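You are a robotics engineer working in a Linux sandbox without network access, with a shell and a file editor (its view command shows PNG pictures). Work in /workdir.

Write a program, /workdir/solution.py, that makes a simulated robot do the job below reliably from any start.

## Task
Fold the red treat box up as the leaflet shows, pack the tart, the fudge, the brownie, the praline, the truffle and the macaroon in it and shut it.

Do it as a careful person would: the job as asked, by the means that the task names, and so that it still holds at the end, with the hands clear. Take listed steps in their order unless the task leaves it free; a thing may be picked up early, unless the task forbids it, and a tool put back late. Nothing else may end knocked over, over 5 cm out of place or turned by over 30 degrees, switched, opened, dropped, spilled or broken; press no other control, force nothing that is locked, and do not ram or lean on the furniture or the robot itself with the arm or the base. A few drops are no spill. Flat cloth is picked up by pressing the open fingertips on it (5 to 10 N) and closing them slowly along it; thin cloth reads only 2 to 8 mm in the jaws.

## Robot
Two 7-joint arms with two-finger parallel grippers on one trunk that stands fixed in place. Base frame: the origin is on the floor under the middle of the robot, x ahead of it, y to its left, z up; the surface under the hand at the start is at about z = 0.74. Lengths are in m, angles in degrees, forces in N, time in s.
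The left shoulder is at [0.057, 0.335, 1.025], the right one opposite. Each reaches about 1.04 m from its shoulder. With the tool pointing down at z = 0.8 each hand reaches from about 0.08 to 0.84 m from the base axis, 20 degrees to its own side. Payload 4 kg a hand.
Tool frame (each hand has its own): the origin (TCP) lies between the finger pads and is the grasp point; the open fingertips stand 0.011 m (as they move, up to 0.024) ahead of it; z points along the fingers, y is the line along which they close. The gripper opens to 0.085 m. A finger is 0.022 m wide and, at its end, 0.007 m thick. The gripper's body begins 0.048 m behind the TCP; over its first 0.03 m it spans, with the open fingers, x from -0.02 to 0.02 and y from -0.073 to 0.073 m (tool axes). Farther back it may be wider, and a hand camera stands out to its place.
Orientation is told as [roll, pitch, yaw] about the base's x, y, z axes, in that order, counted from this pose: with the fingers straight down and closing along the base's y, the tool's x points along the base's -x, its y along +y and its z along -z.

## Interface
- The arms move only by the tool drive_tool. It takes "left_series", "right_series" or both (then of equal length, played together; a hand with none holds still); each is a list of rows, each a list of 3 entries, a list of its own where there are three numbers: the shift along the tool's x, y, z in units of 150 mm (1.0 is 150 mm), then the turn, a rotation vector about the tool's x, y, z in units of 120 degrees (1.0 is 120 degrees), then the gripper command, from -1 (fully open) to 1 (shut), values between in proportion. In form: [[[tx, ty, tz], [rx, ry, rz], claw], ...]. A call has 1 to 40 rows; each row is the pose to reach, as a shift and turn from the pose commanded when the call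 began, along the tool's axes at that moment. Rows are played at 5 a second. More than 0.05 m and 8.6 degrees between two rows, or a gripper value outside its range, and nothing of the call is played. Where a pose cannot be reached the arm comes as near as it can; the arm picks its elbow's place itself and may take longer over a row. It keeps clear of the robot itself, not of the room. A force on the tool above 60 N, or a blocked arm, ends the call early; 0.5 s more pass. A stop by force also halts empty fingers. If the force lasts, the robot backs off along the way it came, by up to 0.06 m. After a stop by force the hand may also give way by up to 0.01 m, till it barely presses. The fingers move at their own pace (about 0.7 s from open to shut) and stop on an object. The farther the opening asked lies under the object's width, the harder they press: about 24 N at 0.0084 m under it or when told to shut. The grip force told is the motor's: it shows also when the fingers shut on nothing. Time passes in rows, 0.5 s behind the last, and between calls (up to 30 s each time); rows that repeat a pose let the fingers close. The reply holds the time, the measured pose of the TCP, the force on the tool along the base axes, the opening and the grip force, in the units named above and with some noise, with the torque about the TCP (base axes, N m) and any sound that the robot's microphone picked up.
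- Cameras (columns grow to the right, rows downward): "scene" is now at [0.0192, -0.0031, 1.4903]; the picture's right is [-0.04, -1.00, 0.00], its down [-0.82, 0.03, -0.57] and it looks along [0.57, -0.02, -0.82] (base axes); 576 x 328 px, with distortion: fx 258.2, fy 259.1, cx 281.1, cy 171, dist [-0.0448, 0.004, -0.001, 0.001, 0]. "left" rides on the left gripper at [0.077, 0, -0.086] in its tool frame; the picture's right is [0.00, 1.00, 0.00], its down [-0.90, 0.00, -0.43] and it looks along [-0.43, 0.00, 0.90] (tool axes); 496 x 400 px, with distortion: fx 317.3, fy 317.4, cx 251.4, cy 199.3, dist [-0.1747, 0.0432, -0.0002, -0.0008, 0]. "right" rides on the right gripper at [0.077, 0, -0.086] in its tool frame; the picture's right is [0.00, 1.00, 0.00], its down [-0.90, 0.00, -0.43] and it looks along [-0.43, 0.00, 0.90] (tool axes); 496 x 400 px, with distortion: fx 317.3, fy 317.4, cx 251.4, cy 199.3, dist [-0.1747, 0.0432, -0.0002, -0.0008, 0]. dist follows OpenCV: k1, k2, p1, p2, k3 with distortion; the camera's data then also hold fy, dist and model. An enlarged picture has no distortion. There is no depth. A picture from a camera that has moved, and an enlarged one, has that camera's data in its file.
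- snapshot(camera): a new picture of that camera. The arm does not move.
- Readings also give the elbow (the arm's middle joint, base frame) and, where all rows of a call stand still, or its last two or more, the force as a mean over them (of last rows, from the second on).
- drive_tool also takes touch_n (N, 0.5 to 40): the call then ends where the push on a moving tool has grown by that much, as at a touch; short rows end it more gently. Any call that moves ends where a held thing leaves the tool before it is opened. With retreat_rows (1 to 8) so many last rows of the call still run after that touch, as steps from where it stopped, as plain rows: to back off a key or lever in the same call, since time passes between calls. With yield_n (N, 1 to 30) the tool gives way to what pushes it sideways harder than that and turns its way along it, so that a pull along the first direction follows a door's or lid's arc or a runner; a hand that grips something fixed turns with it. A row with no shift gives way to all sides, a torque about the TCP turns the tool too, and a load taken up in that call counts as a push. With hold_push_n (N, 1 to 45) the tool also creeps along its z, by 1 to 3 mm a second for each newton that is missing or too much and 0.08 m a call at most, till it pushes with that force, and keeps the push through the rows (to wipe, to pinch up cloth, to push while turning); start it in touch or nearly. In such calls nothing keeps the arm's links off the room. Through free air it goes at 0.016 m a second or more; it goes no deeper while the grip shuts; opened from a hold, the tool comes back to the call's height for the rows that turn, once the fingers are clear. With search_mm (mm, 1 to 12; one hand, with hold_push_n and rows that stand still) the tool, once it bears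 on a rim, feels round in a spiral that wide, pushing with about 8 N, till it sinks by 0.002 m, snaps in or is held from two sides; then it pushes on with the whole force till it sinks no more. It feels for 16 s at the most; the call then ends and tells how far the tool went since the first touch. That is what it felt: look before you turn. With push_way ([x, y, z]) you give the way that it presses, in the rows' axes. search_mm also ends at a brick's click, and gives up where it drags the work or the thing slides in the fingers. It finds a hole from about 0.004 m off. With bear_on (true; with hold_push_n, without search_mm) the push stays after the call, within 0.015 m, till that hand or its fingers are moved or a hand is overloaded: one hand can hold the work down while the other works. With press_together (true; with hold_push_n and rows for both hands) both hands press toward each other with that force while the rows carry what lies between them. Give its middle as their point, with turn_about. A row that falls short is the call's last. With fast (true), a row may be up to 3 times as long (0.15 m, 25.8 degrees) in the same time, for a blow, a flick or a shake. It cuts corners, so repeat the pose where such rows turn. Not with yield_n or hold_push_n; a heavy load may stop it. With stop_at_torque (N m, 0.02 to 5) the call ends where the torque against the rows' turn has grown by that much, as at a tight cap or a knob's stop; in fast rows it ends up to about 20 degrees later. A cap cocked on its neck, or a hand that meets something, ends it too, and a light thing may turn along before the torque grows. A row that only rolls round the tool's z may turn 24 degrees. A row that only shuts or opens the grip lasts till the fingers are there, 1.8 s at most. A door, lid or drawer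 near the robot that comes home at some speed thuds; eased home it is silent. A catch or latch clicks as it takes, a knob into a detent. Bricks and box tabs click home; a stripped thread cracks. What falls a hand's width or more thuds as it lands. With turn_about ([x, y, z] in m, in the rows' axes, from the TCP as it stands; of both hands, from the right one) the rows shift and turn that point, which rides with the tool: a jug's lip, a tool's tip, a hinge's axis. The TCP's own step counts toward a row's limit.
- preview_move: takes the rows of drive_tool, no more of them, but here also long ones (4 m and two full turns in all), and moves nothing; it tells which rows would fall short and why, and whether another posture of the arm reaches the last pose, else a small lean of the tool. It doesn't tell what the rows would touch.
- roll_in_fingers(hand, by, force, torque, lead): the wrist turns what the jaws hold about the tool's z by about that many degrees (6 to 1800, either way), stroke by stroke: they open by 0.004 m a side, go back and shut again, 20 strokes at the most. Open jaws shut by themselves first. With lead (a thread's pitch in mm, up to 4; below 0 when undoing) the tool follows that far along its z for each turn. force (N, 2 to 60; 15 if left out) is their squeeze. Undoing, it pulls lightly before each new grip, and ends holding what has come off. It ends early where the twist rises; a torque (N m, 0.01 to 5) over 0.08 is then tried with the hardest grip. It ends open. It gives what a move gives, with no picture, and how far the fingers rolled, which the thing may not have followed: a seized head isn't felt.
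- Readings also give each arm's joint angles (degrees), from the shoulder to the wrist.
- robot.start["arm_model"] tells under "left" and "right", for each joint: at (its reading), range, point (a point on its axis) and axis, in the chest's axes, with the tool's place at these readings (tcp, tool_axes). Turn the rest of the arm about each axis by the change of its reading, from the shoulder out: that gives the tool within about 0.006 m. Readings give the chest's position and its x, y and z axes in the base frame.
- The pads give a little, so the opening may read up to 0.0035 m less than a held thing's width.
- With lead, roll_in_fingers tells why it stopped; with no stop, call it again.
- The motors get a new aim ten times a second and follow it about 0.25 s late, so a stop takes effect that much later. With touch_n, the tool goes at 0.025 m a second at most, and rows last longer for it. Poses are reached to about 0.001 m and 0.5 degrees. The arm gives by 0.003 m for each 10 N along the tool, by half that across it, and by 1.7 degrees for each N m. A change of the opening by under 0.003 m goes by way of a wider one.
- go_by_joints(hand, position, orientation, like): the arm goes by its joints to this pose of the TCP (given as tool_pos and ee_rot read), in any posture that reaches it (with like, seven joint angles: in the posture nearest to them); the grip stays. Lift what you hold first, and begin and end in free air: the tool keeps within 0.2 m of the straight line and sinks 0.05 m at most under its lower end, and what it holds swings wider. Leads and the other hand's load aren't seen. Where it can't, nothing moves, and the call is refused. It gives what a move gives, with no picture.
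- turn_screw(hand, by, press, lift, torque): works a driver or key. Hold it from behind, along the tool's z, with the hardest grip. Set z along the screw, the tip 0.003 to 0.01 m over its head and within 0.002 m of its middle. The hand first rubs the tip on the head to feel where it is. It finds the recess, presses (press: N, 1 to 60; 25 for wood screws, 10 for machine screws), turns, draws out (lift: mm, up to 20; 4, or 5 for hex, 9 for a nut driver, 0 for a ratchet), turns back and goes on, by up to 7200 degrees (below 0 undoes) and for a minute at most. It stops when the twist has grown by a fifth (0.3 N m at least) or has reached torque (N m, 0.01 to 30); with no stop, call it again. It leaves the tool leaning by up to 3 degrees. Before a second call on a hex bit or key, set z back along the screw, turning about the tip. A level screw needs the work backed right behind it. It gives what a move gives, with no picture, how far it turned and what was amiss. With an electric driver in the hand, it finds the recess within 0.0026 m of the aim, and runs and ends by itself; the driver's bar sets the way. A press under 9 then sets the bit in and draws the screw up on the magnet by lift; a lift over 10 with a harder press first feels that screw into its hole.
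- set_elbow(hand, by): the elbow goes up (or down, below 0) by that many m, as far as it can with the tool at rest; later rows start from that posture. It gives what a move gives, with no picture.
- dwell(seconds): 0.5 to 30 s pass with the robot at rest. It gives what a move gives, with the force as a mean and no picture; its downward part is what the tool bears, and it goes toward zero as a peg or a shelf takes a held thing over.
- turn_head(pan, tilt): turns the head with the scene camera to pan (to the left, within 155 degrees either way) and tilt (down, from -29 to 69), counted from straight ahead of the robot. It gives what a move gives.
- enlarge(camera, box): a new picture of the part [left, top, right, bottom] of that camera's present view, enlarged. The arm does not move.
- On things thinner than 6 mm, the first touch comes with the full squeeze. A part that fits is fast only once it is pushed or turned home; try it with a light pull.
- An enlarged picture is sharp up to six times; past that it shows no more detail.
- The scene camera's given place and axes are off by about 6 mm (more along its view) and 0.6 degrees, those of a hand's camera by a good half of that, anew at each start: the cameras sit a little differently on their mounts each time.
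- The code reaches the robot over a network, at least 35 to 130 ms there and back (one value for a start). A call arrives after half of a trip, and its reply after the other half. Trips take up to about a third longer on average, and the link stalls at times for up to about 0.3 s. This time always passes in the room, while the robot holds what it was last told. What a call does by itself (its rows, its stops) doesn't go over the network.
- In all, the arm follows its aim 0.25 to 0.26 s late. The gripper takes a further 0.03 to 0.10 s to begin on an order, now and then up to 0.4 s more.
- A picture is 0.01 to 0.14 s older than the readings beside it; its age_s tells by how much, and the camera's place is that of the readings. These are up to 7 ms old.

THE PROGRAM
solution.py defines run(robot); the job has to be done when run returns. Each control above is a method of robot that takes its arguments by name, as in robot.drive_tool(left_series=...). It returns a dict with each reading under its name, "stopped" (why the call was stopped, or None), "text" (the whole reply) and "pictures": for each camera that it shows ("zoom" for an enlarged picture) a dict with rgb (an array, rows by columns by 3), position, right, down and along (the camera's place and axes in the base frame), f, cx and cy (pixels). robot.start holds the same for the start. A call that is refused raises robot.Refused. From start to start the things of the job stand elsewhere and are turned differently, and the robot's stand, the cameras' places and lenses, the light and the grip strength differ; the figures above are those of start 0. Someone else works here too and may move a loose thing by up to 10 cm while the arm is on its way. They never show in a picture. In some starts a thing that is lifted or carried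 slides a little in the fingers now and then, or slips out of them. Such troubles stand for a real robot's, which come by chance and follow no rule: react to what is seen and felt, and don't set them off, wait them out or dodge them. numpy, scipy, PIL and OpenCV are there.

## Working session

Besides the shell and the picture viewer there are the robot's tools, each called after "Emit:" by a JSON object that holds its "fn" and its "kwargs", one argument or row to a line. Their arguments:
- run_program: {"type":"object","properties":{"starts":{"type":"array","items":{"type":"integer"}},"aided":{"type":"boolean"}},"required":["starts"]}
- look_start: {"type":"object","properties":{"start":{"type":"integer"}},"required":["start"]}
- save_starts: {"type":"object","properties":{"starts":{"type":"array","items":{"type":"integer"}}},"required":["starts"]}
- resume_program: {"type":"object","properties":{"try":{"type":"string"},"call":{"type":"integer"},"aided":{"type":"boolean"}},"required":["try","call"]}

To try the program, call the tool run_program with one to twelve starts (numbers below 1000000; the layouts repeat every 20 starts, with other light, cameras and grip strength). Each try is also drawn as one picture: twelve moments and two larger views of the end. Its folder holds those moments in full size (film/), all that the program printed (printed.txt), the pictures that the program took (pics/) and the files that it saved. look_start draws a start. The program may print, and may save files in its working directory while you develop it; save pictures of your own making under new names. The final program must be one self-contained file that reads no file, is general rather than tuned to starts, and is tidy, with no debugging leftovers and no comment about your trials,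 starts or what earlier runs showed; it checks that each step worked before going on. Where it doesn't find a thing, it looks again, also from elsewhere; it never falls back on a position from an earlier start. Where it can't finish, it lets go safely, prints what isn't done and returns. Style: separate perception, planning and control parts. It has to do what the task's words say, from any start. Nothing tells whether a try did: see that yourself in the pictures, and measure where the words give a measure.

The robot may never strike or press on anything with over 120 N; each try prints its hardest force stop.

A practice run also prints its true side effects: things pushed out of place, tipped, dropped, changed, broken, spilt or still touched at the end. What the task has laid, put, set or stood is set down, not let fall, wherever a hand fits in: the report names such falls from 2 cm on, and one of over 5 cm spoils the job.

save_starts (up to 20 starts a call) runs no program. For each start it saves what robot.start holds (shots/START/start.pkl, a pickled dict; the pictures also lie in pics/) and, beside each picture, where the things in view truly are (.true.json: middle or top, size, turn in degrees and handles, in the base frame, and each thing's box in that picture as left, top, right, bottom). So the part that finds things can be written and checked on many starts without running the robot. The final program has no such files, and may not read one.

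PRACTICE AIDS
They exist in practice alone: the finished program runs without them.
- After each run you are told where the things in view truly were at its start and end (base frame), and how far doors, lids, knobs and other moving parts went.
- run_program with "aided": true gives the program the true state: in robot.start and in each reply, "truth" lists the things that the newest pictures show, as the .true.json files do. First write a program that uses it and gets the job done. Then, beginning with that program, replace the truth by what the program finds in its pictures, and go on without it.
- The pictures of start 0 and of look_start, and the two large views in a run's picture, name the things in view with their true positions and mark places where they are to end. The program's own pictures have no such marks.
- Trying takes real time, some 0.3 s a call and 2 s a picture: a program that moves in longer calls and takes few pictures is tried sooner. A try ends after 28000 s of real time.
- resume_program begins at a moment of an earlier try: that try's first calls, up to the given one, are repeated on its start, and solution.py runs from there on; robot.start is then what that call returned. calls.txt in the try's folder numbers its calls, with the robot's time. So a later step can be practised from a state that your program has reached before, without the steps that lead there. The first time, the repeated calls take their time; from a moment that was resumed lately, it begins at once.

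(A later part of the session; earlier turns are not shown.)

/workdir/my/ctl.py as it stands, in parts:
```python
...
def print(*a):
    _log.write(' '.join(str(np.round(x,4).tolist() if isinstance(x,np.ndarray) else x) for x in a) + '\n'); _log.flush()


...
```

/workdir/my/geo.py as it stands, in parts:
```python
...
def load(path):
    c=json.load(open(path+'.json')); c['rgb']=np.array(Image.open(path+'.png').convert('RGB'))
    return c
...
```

View /workdir/my/m1.png

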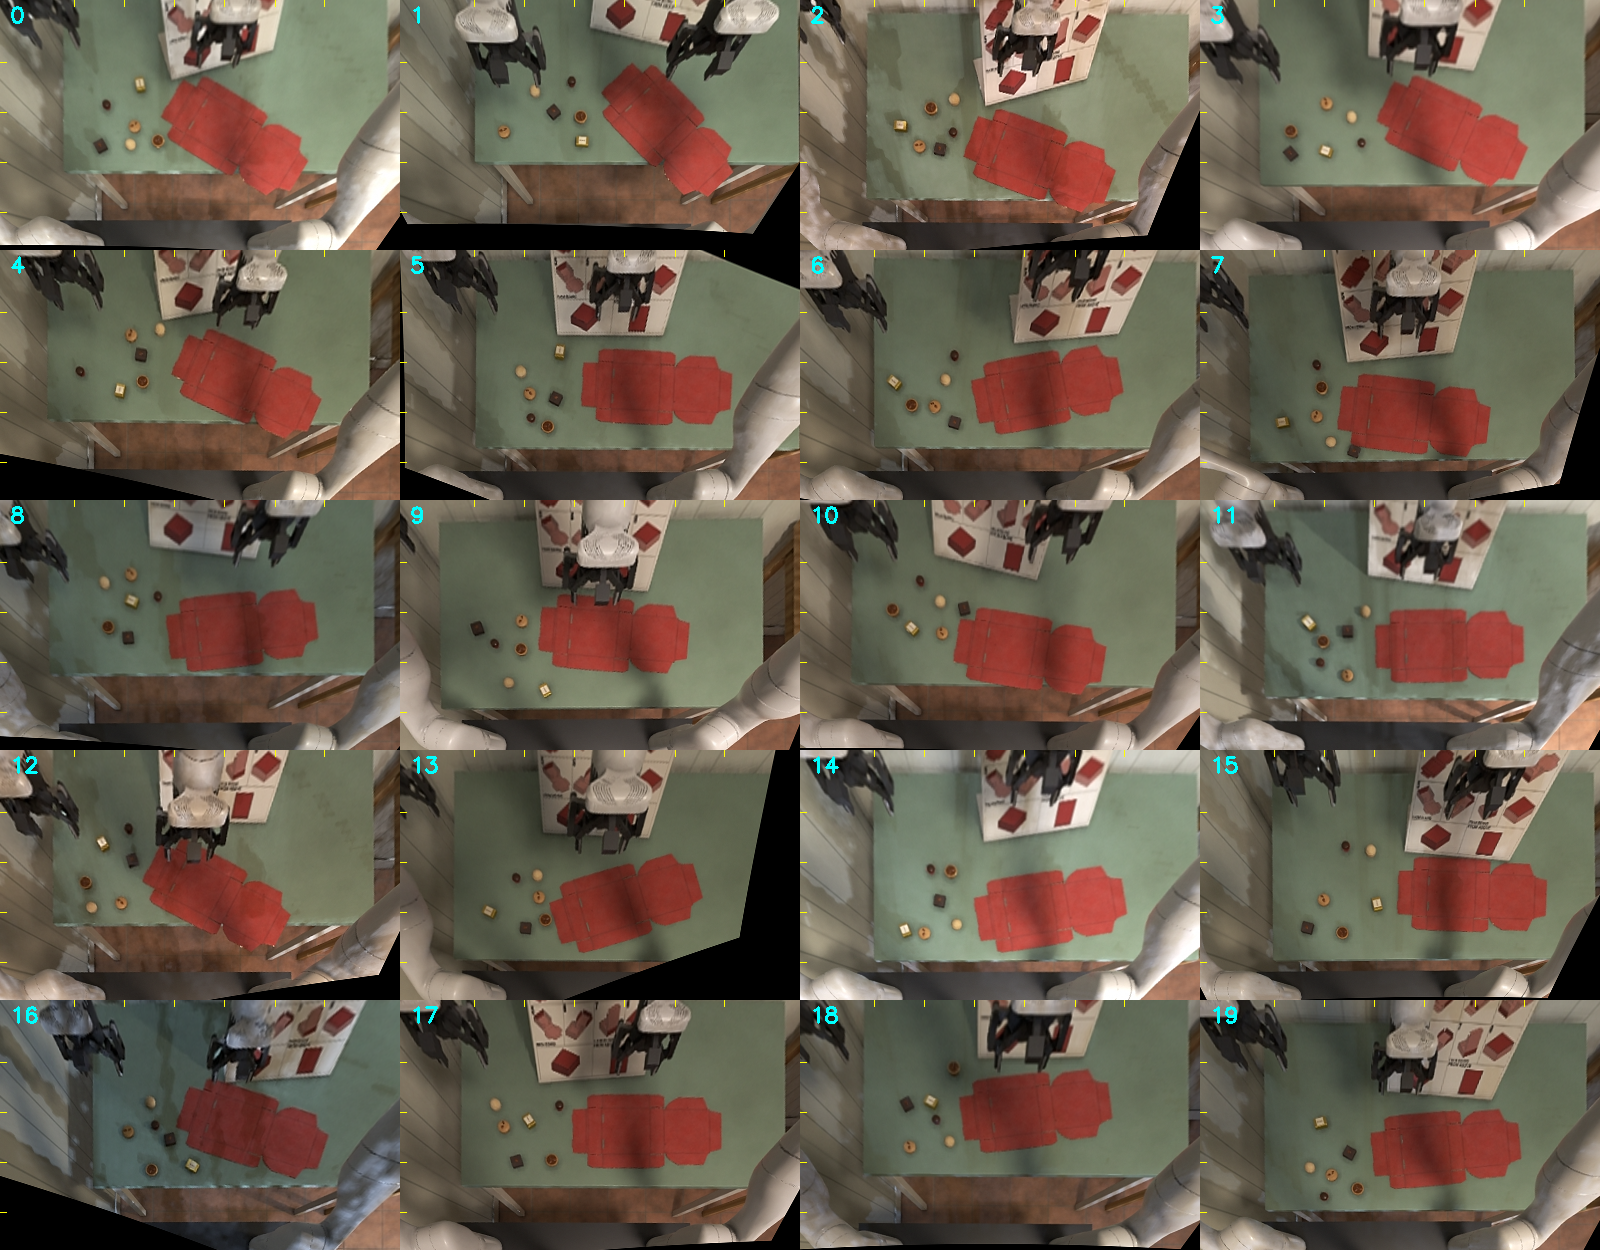

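```bash
cd /workdir && python3 - <<'E'
import json,glob,pickle
for s in range(20):
    d=json.load(open(f'shots/{s}/pics/000_scene.true.json'))
    T={t['name']:t for t in d['things']}
    b=T['red treat box']
    st=pickle.load(open(f'shots/{s}/start.pkl','rb'))
    print(s,b['centre'][:2],round(b['yaw']%360-180),' '.join(f"{k[:3]}({T[k]['centre'][0]:.2f},{T[k]['centre'][1]:.2f})" for k in ('tart','fudge','brownie','praline','truffle','macaroon') if k in T),[k for k in T if not k.startswith('red') and k not in ('tart','fudge','brownie','praline','truffle','macaroon')])
    print('    L',st['left_tool_pos'],[round(x) for x in st['left_joint angles']],'R',st['right_tool_pos'],[round(x) for x in st['right_joint angles']],st['chest position'],st['head pan, tilt'])
E
```

```text
0 [0.538, -0.167] -32 tar(0.47,0.07) fud(0.69,0.14) bro(0.45,0.29) pra(0.53,0.16) tru(0.61,0.27) mac(0.46,0.18) []
    L [0.5313, 0.2836, 1.0413] [-31, 39, -70, 77, 36, 88, 144] R [0.5318, -0.1115, 0.994] [6, 35, -35, 73, 20, 77, 140] [0.0001, -0.0, 1.0248] [-2.3, 55.2]
1 [0.593, -0.315] -46 tar(0.58,-0.02) fud(0.48,-0.03) bro(0.60,0.08) pra(0.53,0.28) tru(0.72,0.01) mac(0.69,0.16) []
    L [0.44, 0.1334, 1.0522] [6, 19, -30, 85, 10, 78, 144] R [0.4679, -0.2765, 1.0416] [-40, 36, -82, 88, 36, 86, 137] [-0.0, 0.0001, 1.0248] [-1.6, 52.0]
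2 [0.438, -0.171] -20 tar(0.61,0.18) fud(0.54,0.31) bro(0.45,0.15) pra(0.47,0.23) tru(0.52,0.10) mac(0.65,0.09) ['box leaflet']
    L [0.5378, 0.3737, 1.0563] [14, 25, 32, 75, -13, 83, -164] R [0.5334, -0.1044, 0.9829] [9, 35, -30, 74, 17, 75, 142] [0.0001, 0.0001, 1.0248] [5.7, 58.1]
3 [0.548, -0.241] -25 tar(0.51,0.32) fud(0.43,0.18) bro(0.43,0.32) pra(0.62,0.18) tru(0.47,0.04) mac(0.57,0.09) []
    L [0.4644, 0.2828, 1.022] [-40, 32, -73, 92, 31, 80, 143] R [0.4513, -0.0882, 1.0558] [20, 22, -17, 78, 6, 81, 143] [0.0001, 0.0001, 1.0249] [-2.0, 55.9]
4 [0.539, -0.223] -23 tar(0.50,0.12) fud(0.47,0.20) bro(0.61,0.12) pra(0.69,0.17) tru(0.54,0.36) mac(0.71,0.05) []
    L [0.4999, 0.2135, 1.0455] [-16, 28, -49, 80, 21, 81, 147] R [0.5121, -0.1818, 0.9909] [-10, 33, -47, 83, 24, 75, 141] [-0.0001, -0.0001, 1.0248] [-13.5, 51.1]
5 [0.502, -0.241] -3 tar(0.34,0.11) fud(0.63,0.06) bro(0.45,0.08) pra(0.47,0.18) tru(0.37,0.17) mac(0.56,0.22) ['box leaflet']
    L [0.526, 0.2466, 1.0045] [-27, 42, -72, 82, 40, 84, 136] R [0.5303, -0.118, 0.9851] [5, 35, -34, 75, 20, 76, 141] [-0.0001, -0.0001, 1.0246] [-22.8, 65.9]
6 [0.477, -0.211] 11 tar(0.42,0.24) fud(0.51,0.31) bro(0.35,0.08) pra(0.42,0.16) tru(0.61,0.08) mac(0.52,0.12) []
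    L [0.4702, 0.2723, 1.0122] [-32, 27, -60, 92, 24, 75, 148] R [0.5085, -0.1918, 1.053] [-12, 30, -49, 76, 22, 84, 144] [-0.0, -0.0, 1.0247] [-11.8, 62.7]
7 [0.392, -0.073] -8 tar(0.49,0.21) fud(0.36,0.36) bro(0.24,0.08) pra(0.39,0.23) tru(0.58,0.23) mac(0.28,0.17) ['box leaflet']
    L [0.4257, 0.3383, 1.0727] [121, -43, 73, 95, 42, 98, 133] R [0.4557, -0.0611, 1.0163] [21, 26, -21, 80, 9, 76, 138] [0.0, 0.0, 1.0247] [12.1, 61.3]
8 [0.524, -0.184] 6 tar(0.53,0.26) fud(0.64,0.17) bro(0.49,0.18) pra(0.74,0.17) tru(0.65,0.07) mac(0.71,0.28) []
    L [0.5033, 0.3353, 0.9915] [33, 26, 51, 92, -21, 72, -159] R [0.5064, -0.1972, 1.0318] [-14, 30, -50, 80, 23, 80, 144] [-0.0, 0.0, 1.0248] [-5.3, 53.9]
9 [0.506, -0.067] -5 tar(0.44,0.22) fud(0.28,0.12) bro(0.52,0.39) pra(0.55,0.22) tru(0.46,0.32) mac(0.31,0.27) []
    L [0.5137, 0.4494, 1.0424] [22, 31, 63, 80, -27, 85, -140] R [0.3744, -0.0383, 1.058] [38, 17, -7, 84, 2, 79, 135] [0.0001, 0.0001, 1.0248] [8.9, 61.5]
10 [0.45, -0.132] -9 tar(0.59,0.33) fud(0.52,0.25) bro(0.60,0.05) pra(0.51,0.14) tru(0.71,0.22) mac(0.63,0.14) []
    L [0.4873, 0.2406, 1.0513] [-4, 19, -22, 83, 7, 78, 162] R [0.5119, -0.1835, 1.0281] [-10, 31, -48, 78, 23, 80, 143] [-0.0, 0.0001, 1.0248] [-2.3, 56.2]
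11 [0.469, -0.21] 1 tar(0.47,0.21) fud(0.55,0.27) bro(0.52,0.11) pra(0.34,0.12) tru(0.39,0.22) mac(0.60,0.04) []
    L [0.4792, 0.2566, 1.0017] [-12, 21, -30, 92, 11, 70, 159] R [0.5305, -0.1178, 0.9717] [4, 36, -37, 77, 22, 74, 139] [0.0001, -0.0002, 1.0247] [3.5, 58.8]
12 [0.507, -0.091] -28 tar(0.52,0.36) fud(0.67,0.29) bro(0.61,0.17) pra(0.44,0.22) tru(0.73,0.19) mac(0.42,0.34) []
    L [0.4532, 0.3002, 1.0363] [-27, 17, -41, 93, 12, 74, 164] R [0.3752, -0.0237, 1.0615] [42, 18, -4, 82, 1, 80, 135] [-0.0001, 0.0, 1.025] [10.4, 54.9]
13 [0.416, -0.112] 17 tar(0.36,0.13) fud(0.39,0.35) bro(0.33,0.21) pra(0.46,0.16) tru(0.53,0.24) mac(0.54,0.16) []
    L [0.5444, 0.4467, 0.9803] [14, 34, 47, 82, -25, 75, -146] R [0.3747, -0.0334, 1.0761] [38, 17, -6, 81, 2, 82, 135] [-0.0001, 0.0, 1.0248] [20.9, 56.2]
14 [0.404, -0.222] 9 tar(0.55,0.09) fud(0.33,0.27) bro(0.44,0.14) pra(0.32,0.20) tru(0.56,0.17) mac(0.35,0.07) ['box leaflet']
    L [0.4877, 0.2402, 1.0442] [-30, 34, -72, 84, 32, 85, 138] R [0.5228, -0.1486, 1.0319] [1, 31, -36, 73, 18, 81, 145] [0.0, -0.0, 1.0247] [-6.4, 59.2]
15 [0.467, -0.317] -3 tar(0.31,0.12) fud(0.42,-0.02) bro(0.33,0.26) pra(0.45,0.19) tru(0.66,0.10) mac(0.64,0.00) ['box leaflet']
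    L [0.5257, 0.1382, 1.0325] [1, 32, -38, 72, 19, 82, 143] R [0.4878, -0.2397, 1.0351] [-26, 30, -62, 85, 27, 81, 144] [-0.0002, -0.0, 1.0248] [1.1, 58.1]
16 [0.562, -0.22] -18 tar(0.37,0.10) fud(0.38,-0.06) bro(0.49,0.03) pra(0.53,0.20) tru(0.55,0.09) mac(0.65,0.11) []
    L [0.5095, 0.189, 1.0173] [-9, 30, -44, 81, 20, 78, 145] R [0.5195, -0.1593, 0.9804] [-6, 34, -44, 81, 24, 74, 140] [-0.0001, -0.0, 1.0248] [-20.3, 49.1]
17 [0.527, -0.206] 0 tar(0.40,0.09) fud(0.56,0.18) bro(0.40,0.23) pra(0.54,0.28) tru(0.62,0.06) mac(0.62,0.31) []
    L [0.4782, 0.2577, 1.0526] [-15, 20, -35, 85, 11, 79, 159] R [0.5191, -0.1607, 0.9952] [-2, 32, -37, 80, 19, 75, 144] [0.0, 0.0001, 1.0247] [4.9, 55.5]
18 [0.605, -0.155] 7 tar(0.77,0.09) fud(0.64,0.18) bro(0.63,0.27) pra(0.46,0.26) tru(0.57,0.15) mac(0.48,0.10) []
    L [0.4929, 0.3511, 1.0556] [39, 25, 64, 86, -23, 84, -154] R [0.45, -0.0951, 1.08] [16, 22, -24, 75, 8, 85, 142] [0.0001, 0.0, 1.0249] [0.2, 52.3]
19 [0.45, -0.196] 5 tar(0.29,0.07) fud(0.55,0.22) bro(0.43,0.11) pra(0.35,0.18) tru(0.26,0.21) mac(0.38,0.27) []
    L [0.4727, 0.2686, 1.0477] [-34, 28, -67, 87, 26, 82, 146] R [0.4561, -0.0595, 1.0026] [21, 27, -21, 81, 10, 73, 138] [-0.0001, 0.0, 1.0249] [-1.4, 62.7]
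```

```bash
cd /workdir && for s in 0 1 7 16; do echo == $s; cut -c1-260 runs/038_start$s/log.txt; done; cat runs/038_start0/printed.txt | head -30; ls runs/038_start0 runs/038_start0/pics
```

```text
== 0
aside 3.3 l(361,519,1010)F(0,0,-1)J(-80,15,-59,99,14,73,107) r(360,-580,1008)F(0,-0,-0)J(-45,13,-6,95,1,73,129) [0.538, -0.167, 0.741] 148.0
over 8.4 l(601,-66,950)F(-0,1,-0)J(30,62,-41,23,36,100,46) r(434,-338,952)F(-0,1,0)J(-16,14,-18,104,5,62,86) [0.538, -0.167, 0.741] 148.0
rolled 11.4 l(602,-63,951)F(0,0,-0)J(30,60,-32,24,28,98,-43) r(431,-335,949)F(0,-0,-1)J(-4,13,-3,106,0,61,0) [0.538, -0.167, 0.741] 148.0
elbow 13.6 l(601,-64,951)F(1,-0,0)J(32,60,-24,24,21,98,-41) r(431,-335,949)F(1,0,1)J(-4,13,-3,106,0,61,0) [0.538, -0.167, 0.741] 148.0
low 15.4 l(617,-39,838)F(0,0,0)J(11,56,-44,68,37,56,-54) r(481,-260,837)F(-0,1,-0)J(-8,26,-10,116,-14,31,10) [0.538, -0.167, 0.741] 148.0
touch left 18.8 l(618,-39,745)F(1,1,0)J(12,62,-39,72,40,45,-56) r(481,-260,755)F(0,0,-1)J(-9,37,-13,120,-16,16,14) [0.538, -0.167, 0.742] 148.0
[0.6179, -0.0394, 0.745] time: 18.8 left_tool_pos: [0.6146, -0.0344, 0.7682] left_ee_rot: [12.1, 7.9, -179.1] left_force: [0.7, 0.8, 0.3] left_wrist_torque: [0.01, 0.02, -0.01] left_gripper_width: 0.0001 left_grip_force: 19.7
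touch right 20.2 l(618,-39,745)F(0,0,1)J(12,62,-39,72,40,45,-56) r(481,-261,745)F(1,-0,2)J(-10,38,-13,120,-16,15,15) [0.538, -0.167, 0.742] 148.0
[0.4808, -0.2611, 0.7448] time: 20.2 left_tool_pos: [0.6143, -0.0343, 0.7683] left_ee_rot: [12.0, 7.8, -179.1] left_force: [0.2, 0.5, 0.7] left_wrist_torque: [0.03, -0.01, 0.0] left_gripper_width: 0.0001 left_grip_force: 19.3 
press 23.0 l(618,-39,744)F(0,0,9)J(12,62,-38,72,40,44,-56) r(481,-261,744)F(-1,-0,11)J(-10,39,-13,120,-16,14,15) [0.538, -0.167, 0.741] 148.0
dragged 25.6 l(512,-47,744)F(4,0,7)J(18,53,-33,93,43,31,-72) r(508,-307,744)F(-3,3,11)J(-16,41,-13,114,-13,20,19) [0.523, -0.185, 0.741] 162.0
[0.51, -0.2, 0.74]
up 27.5 l(508,-48,839)F(-0,0,-0)J(14,45,-41,89,36,44,-66) r(509,-310,840)F(1,0,-1)J(-15,28,-12,110,-12,36,15) [0.522, -0.185, 0.742] 163.0
== 1
== 7
aside 3.9 l(360,521,1011)F(1,0,-1)J(85,-34,84,102,34,83,84) r(362,-578,1010)F(0,0,1)J(-29,12,13,95,-3,73,133) [0.392, -0.073, 0.741] 172.0
over 8.9 l(407,47,950)F(0,-0,-0)J(175,-38,110,94,36,75,19) r(362,-274,949)F(-1,0,-0)J(2,5,-9,116,1,59,78) [0.392, -0.073, 0.741] 172.0
rolled 11.8 l(410,43,950)F(-0,0,-0)J(175,-39,108,93,38,76,-72) r(365,-270,951)F(-0,-0,0)J(8,5,-3,115,0,59,-12) [0.392, -0.073, 0.741] 172.0
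elbow 13.5 l(410,43,950)F(-1,0,-0)J(175,-39,108,93,38,76,-72) r(365,-270,951)F(0,1,-0)J(8,5,-3,115,0,59,-11) [0.392, -0.073, 0.741] 172.0
low 14.9 l(413,77,839)F(0,0,-0)J(161,-46,106,121,63,46,-90) r(376,-182,840)F(1,-0,0)J(8,16,-10,132,-16,22,-3) [0.392, -0.073, 0.741] 172.0
touch left 17.3 l(412,77,745)F(0,1,-1)J(170,-53,122,125,85,36,-108) r(376,-182,755)F(0,0,-0)J(4,32,-16,137,-19,1,2) [0.392, -0.073, 0.742] 172.0
[0.4115, 0.0768, 0.7449] time: 17.3 left_tool_pos: [0.4082, 0.0817, 0.7682] left_ee_rot: [11.9, 7.9, -179.0] left_force: [0.5, 0.6, -0.8] left_wrist_torque: [0.01, -0.02, -0.03] left_gripper_width: 0.0002 left_grip_force: 29.
touch right 18.6 l(412,77,745)F(0,0,0)J(170,-53,122,125,85,36,-108) r(375,-182,745)F(1,-0,1)J(4,34,-17,137,-19,-1,2) [0.392, -0.073, 0.742] 172.0
[0.3753, -0.182, 0.7449] time: 18.6 left_tool_pos: [0.4084, 0.0817, 0.7684] left_ee_rot: [11.9, 8.0, -179.0] left_force: [0.5, 0.4, 0.1] left_wrist_torque: [0.02, 0.02, -0.03] left_gripper_width: 0.0002 left_grip_force: 28.4 
press 21.3 l(412,77,744)F(-1,0,11)J(170,-53,122,125,86,36,-108) r(375,-182,744)F(-0,0,12)J(3,35,-17,137,-19,-2,2) [0.392, -0.073, 0.741] 172.0
== 16
runs/038_start0:
calls.txt
film
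film.png
log.txt
pics
printed.txt
solution.py
views.pkl

runs/038_start0/pics:
000_left.json
000_left.png
000_right.json
000_right.png
000_scene.json
000_scene.png
003_scene.json
003_scene.png
004_zoom.json
004_zoom.png
006_left.json
006_left.png
007_right.json
007_right.png
012_left.json
012_left.png
013_right.json
013_right.png
015_left.json
015_left.png
016_right.json
016_right.png
026_scene.json
026_scene.png
```

```bash
cd /workdir
python3 - <<'E'
import json,glob,pickle,numpy as np,collections
acc=collections.defaultdict(list)
for s in range(20):
    d=json.load(open(f'shots/{s}/pics/000_scene.true.json'))
    T={t['name']:t for t in d['things']}
    b=T['red treat box']
    fw=T.get('red treat box front wall'); lid=T.get('red treat box lid flap') 
    y=np.radians(b['yaw']-180)
    if fw and lid:
        v=np.array(fw['pivot'])-lid['pivot']; y=np.arctan2(-v[0],v[1])
    R=np.array([[np.cos(y),-np.sin(y),0],[np.sin(y),np.cos(y),0],[0,0,1]])
    for k,t in T.items():
        if 'pivot' in t:
            acc[k].append(np.r_[(np.array(t['pivot'])-b['centre'])@R,(np.array(t['centre'])-b['centre'])@R,np.array(t['axis'])@R, t['shut_open']])
for k,v in acc.items(): print(k[14:].ljust(16),len(v),np.round(np.mean(v,0)[[0,1,3,4]]*1000,1),np.round(np.mean(v,0)[6:],1))
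v=pickle.load(open('runs/038_start0/views.pkl','rb'))
for c,p,t,tp in v: print(c,p['rgb'].shape,{k:p[k] for k in p if k not in('rgb','right','down')})
from PIL import Image
W=Image.new('RGB',(496*3+100,1200))
for i,(c,p,t,tp) in enumerate(v): W.paste(Image.fromarray(p['rgb']),([0,600][i] if i<2 else (i-2)%3*496,0 if i<2 else 400+(i-2)//3*400))
W.save('my/m1.png')
E
```

```text
front wall       20 [ -0.2  96.5  -0.2 124.2] [ 1.  0.  0. 90.  0.]
right side       18 [ -91.6   -0.3 -119.3   -0.4] [-0.  1.  0. 90.  0.]
right front ear  16 [-120.    92.8 -119.3  122.3] [ 1.  0.  0. 90.  0.]
wall top         19 [ -0.3 151.6  -0.3 155. ] [ 1.  0.  0. 90.  0.]
inner wall       17 [ -0.4 158.2  -0.5 185.5] [ 1.  0.  0. 90.  0.]
left side        16 [ 91.4  -0.  119.2   0. ] [ 0. -1.  0. 90.  0.]
back wall        16 [   0.   -96.6    0.2 -124.4] [-1. -0.  0. 90.  0.]
left front ear   14 [119.4  93.6 118.5 122.9] [ 1.  0.  0. 90.  0.]
right back ear   9 [-119.6  -93.2 -119.  -122.6] [-1.  0.  0. 90.  0.]
right lid wing   2 [ -86.7 -243.4 -108.1 -247. ] [ 0.  1.  0. 90.  0.]
lid              1 [-2.000e-01 -1.513e+02  0.000e+00 -2.433e+02] [-1.  0.  0. 90.  0.]
left back ear    7 [ 119.9  -93.2  119.2 -122.3] [-1. -0.  0. 90.  0.]
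scene (328, 576, 3) {'position': array([ 0.0171, -0.0052,  1.4881]), 'along': array([ 0.5439, -0.0385, -0.8383]), 'f': 258.2, 'cx': 281.1, 'cy': 171.0, 'fy': 259.1, 'dist': array([-0.0448,  0.004 , -0.001 ,  0.001 ,  0.    ]), 'model': 'radial', 'age_s': 0.049}
scene (326, 576, 3) {'position': array([ 0.0171, -0.0052,  1.4881]), 'along': array([ 0.5439, -0.0385, -0.8383]), 'f': 400.5, 'cx': 273.7, 'cy': 160.2, 'age_s': 0.025}
left (400, 496, 3) {'position': array([ 0.6009, -0.1445,  1.0585]), 'along': array([-0.0031,  0.432 , -0.9019]), 'f': 317.3, 'cx': 251.4, 'cy': 199.3, 'fy': 317.4, 'dist': array([-0.1747,  0.0432, -0.0002, -0.0008,  0.    ]), 'model': 'radial', 'age_s': 0.036}
right (400, 496, 3) {'position': array([ 0.4333, -0.2608,  1.0633]), 'along': array([ 0.0021, -0.4309, -0.9024]), 'f': 317.3, 'cx': 251.4, 'cy': 199.3, 'fy': 317.4, 'dist': array([-0.1747,  0.0432, -0.0002, -0.0008,  0.    ]), 'model': 'radial', 'age_s': 0.029}
left (400, 496, 3) {'position': array([ 0.6782, -0.0649,  1.0599]), 'along': array([-4.321e-01,  5.000e-04, -9.019e-01]), 'f': 317.3, 'cx': 251.4, 'cy': 199.3, 'fy': 317.4, 'dist': array([-0.1747,  0.0432, -0.0002, -0.0008,  0.    ]), 'model': 'radial', 'age_s': 0.028}
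right (400, 496, 3) {'position': array([ 0.5074, -0.3359,  1.0601]), 'along': array([-0.4318,  0.0047, -0.9019]), 'f': 317.3, 'cx': 251.4, 'cy': 199.3, 'fy': 317.4, 'dist': array([-0.1747,  0.0432, -0.0002, -0.0008,  0.    ]), 'model': 'radial', 'age_s': 0.054}
left (400, 496, 3) {'position': array([ 0.6772, -0.0165,  0.9547]), 'along': array([-0.3018, -0.1932, -0.9335]), 'f': 317.3, 'cx': 251.4, 'cy': 199.3, 'fy': 317.4, 'dist': array([-0.1747,  0.0432, -0.0002, -0.0008,  0.    ]), 'model': 'radial', 'age_s': 0.023}
right (400, 496, 3) {'position': array([ 0.5419, -0.2841,  0.955 ]), 'along': array([-0.3026,  0.1923, -0.9335]), 'f': 317.3, 'cx': 251.4, 'cy': 199.3, 'fy': 317.4, 'dist': array([-0.1747,  0.0432, -0.0002, -0.0008,  0.    ]), 'model': 'radial', 'age_s': 0.049}
```

View /workdir/my/m1.png

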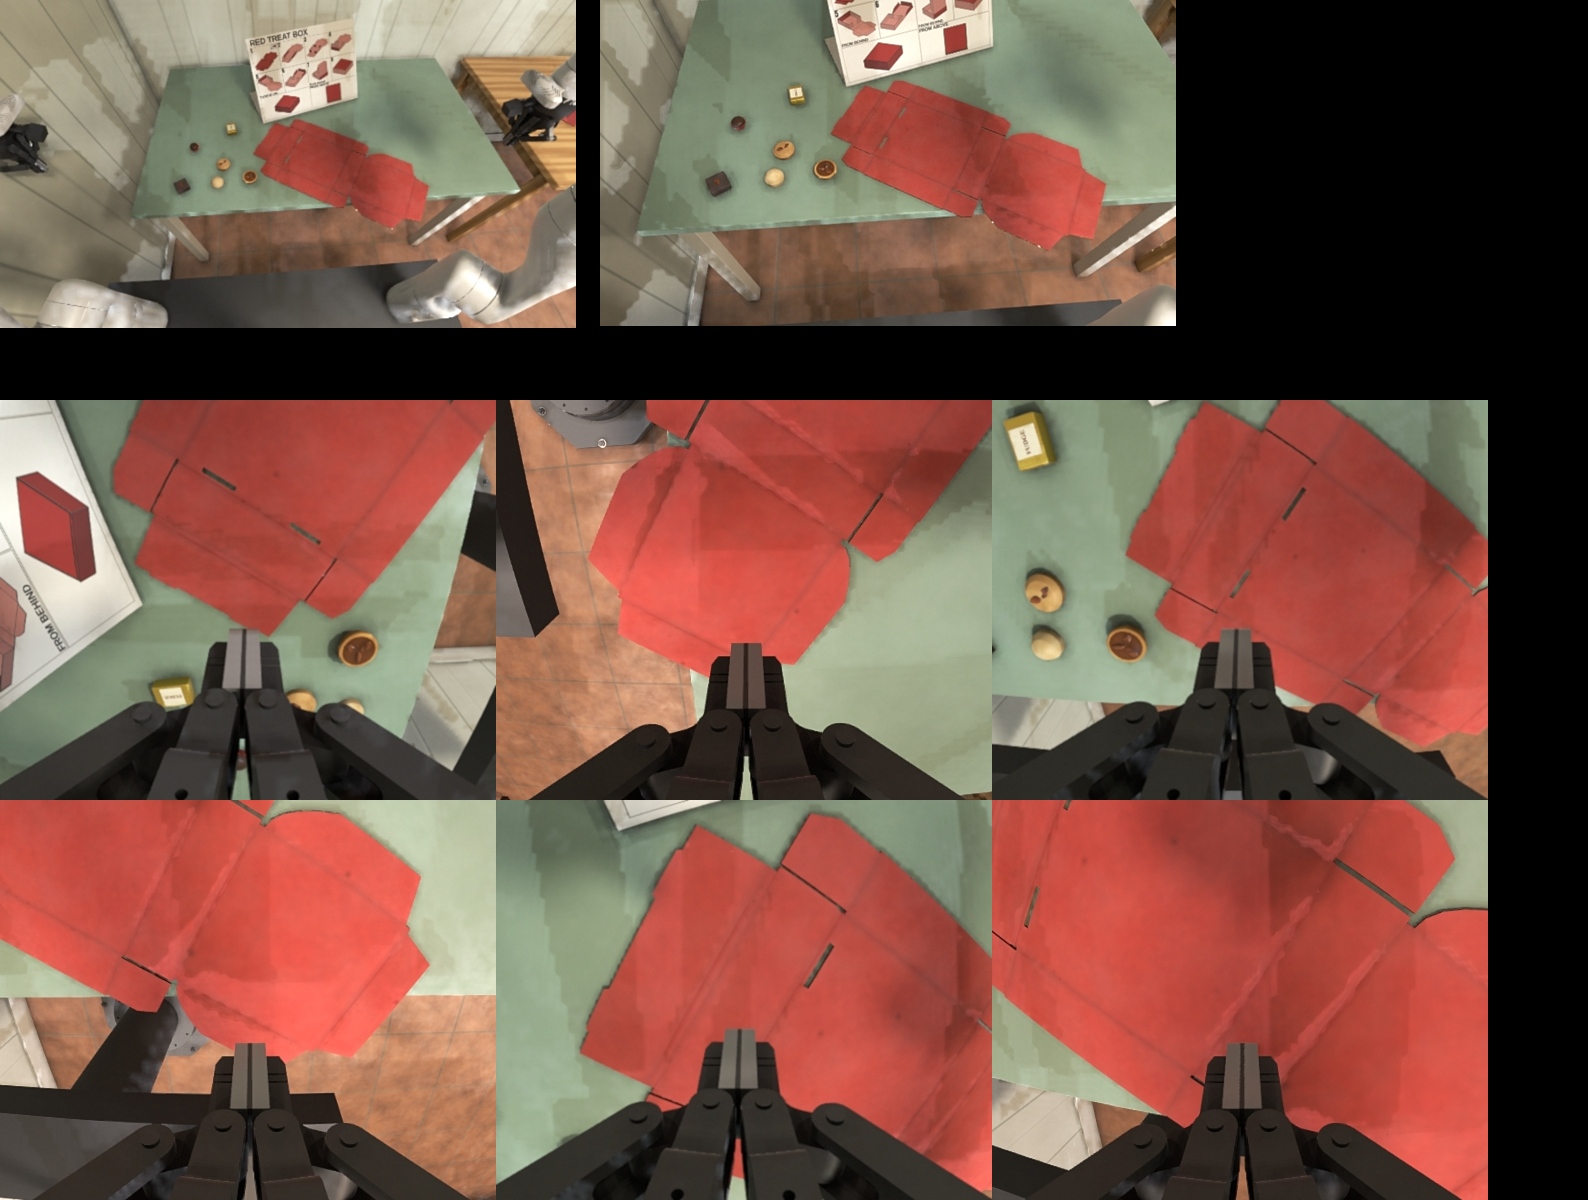

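```bash
cd /workdir && ls runs/0{23,24,29,31,35,36,37}_start17/pics/*zoom*.png && python3 - <<'E'
from PIL import Image
import glob
fs=[]
for r in ('024','029','031','035','037'):
    g=sorted(glob.glob(f'runs/{r}_start17/pics/*zoom*.png')); fs+=g[-2:] if r in('024','037') else g[-1:]
fs=fs[:1]+fs[2:]
W=Image.new('RGB',(576*3,340*2))
for i,f in enumerate(fs[:6]): W.paste(Image.open(f),(i%3*576,i//3*340))
W.save('my/m1.png'); print(fs)
E
```

```text
runs/023_start17/pics/075_zoom.png
runs/023_start17/pics/083_zoom.png
runs/023_start17/pics/092_zoom.png
runs/023_start17/pics/098_zoom.png
runs/023_start17/pics/104_zoom.png
runs/023_start17/pics/108_zoom.png
runs/024_start17/pics/080_zoom.png
runs/024_start17/pics/098_zoom.png
runs/029_start17/pics/111_zoom.png
runs/029_start17/pics/115_zoom.png
runs/031_start17/pics/147_zoom.png
runs/031_start17/pics/158_zoom.png
runs/035_start17/pics/193_zoom.png
runs/035_start17/pics/202_zoom.png
runs/036_start17/pics/200_zoom.png
runs/036_start17/pics/206_zoom.png
runs/036_start17/pics/211_zoom.png
runs/036_start17/pics/221_zoom.png
runs/037_start17/pics/208_zoom.png
runs/037_start17/pics/213_zoom.png
runs/037_start17/pics/223_zoom.png
['runs/024_start17/pics/080_zoom.png', 'runs/029_start17/pics/115_zoom.png', 'runs/031_start17/pics/158_zoom.png', 'runs/035_start17/pics/202_zoom.png', 'runs/037_start17/pics/213_zoom.png', 'runs/037_start17/pics/223_zoom.png']
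```

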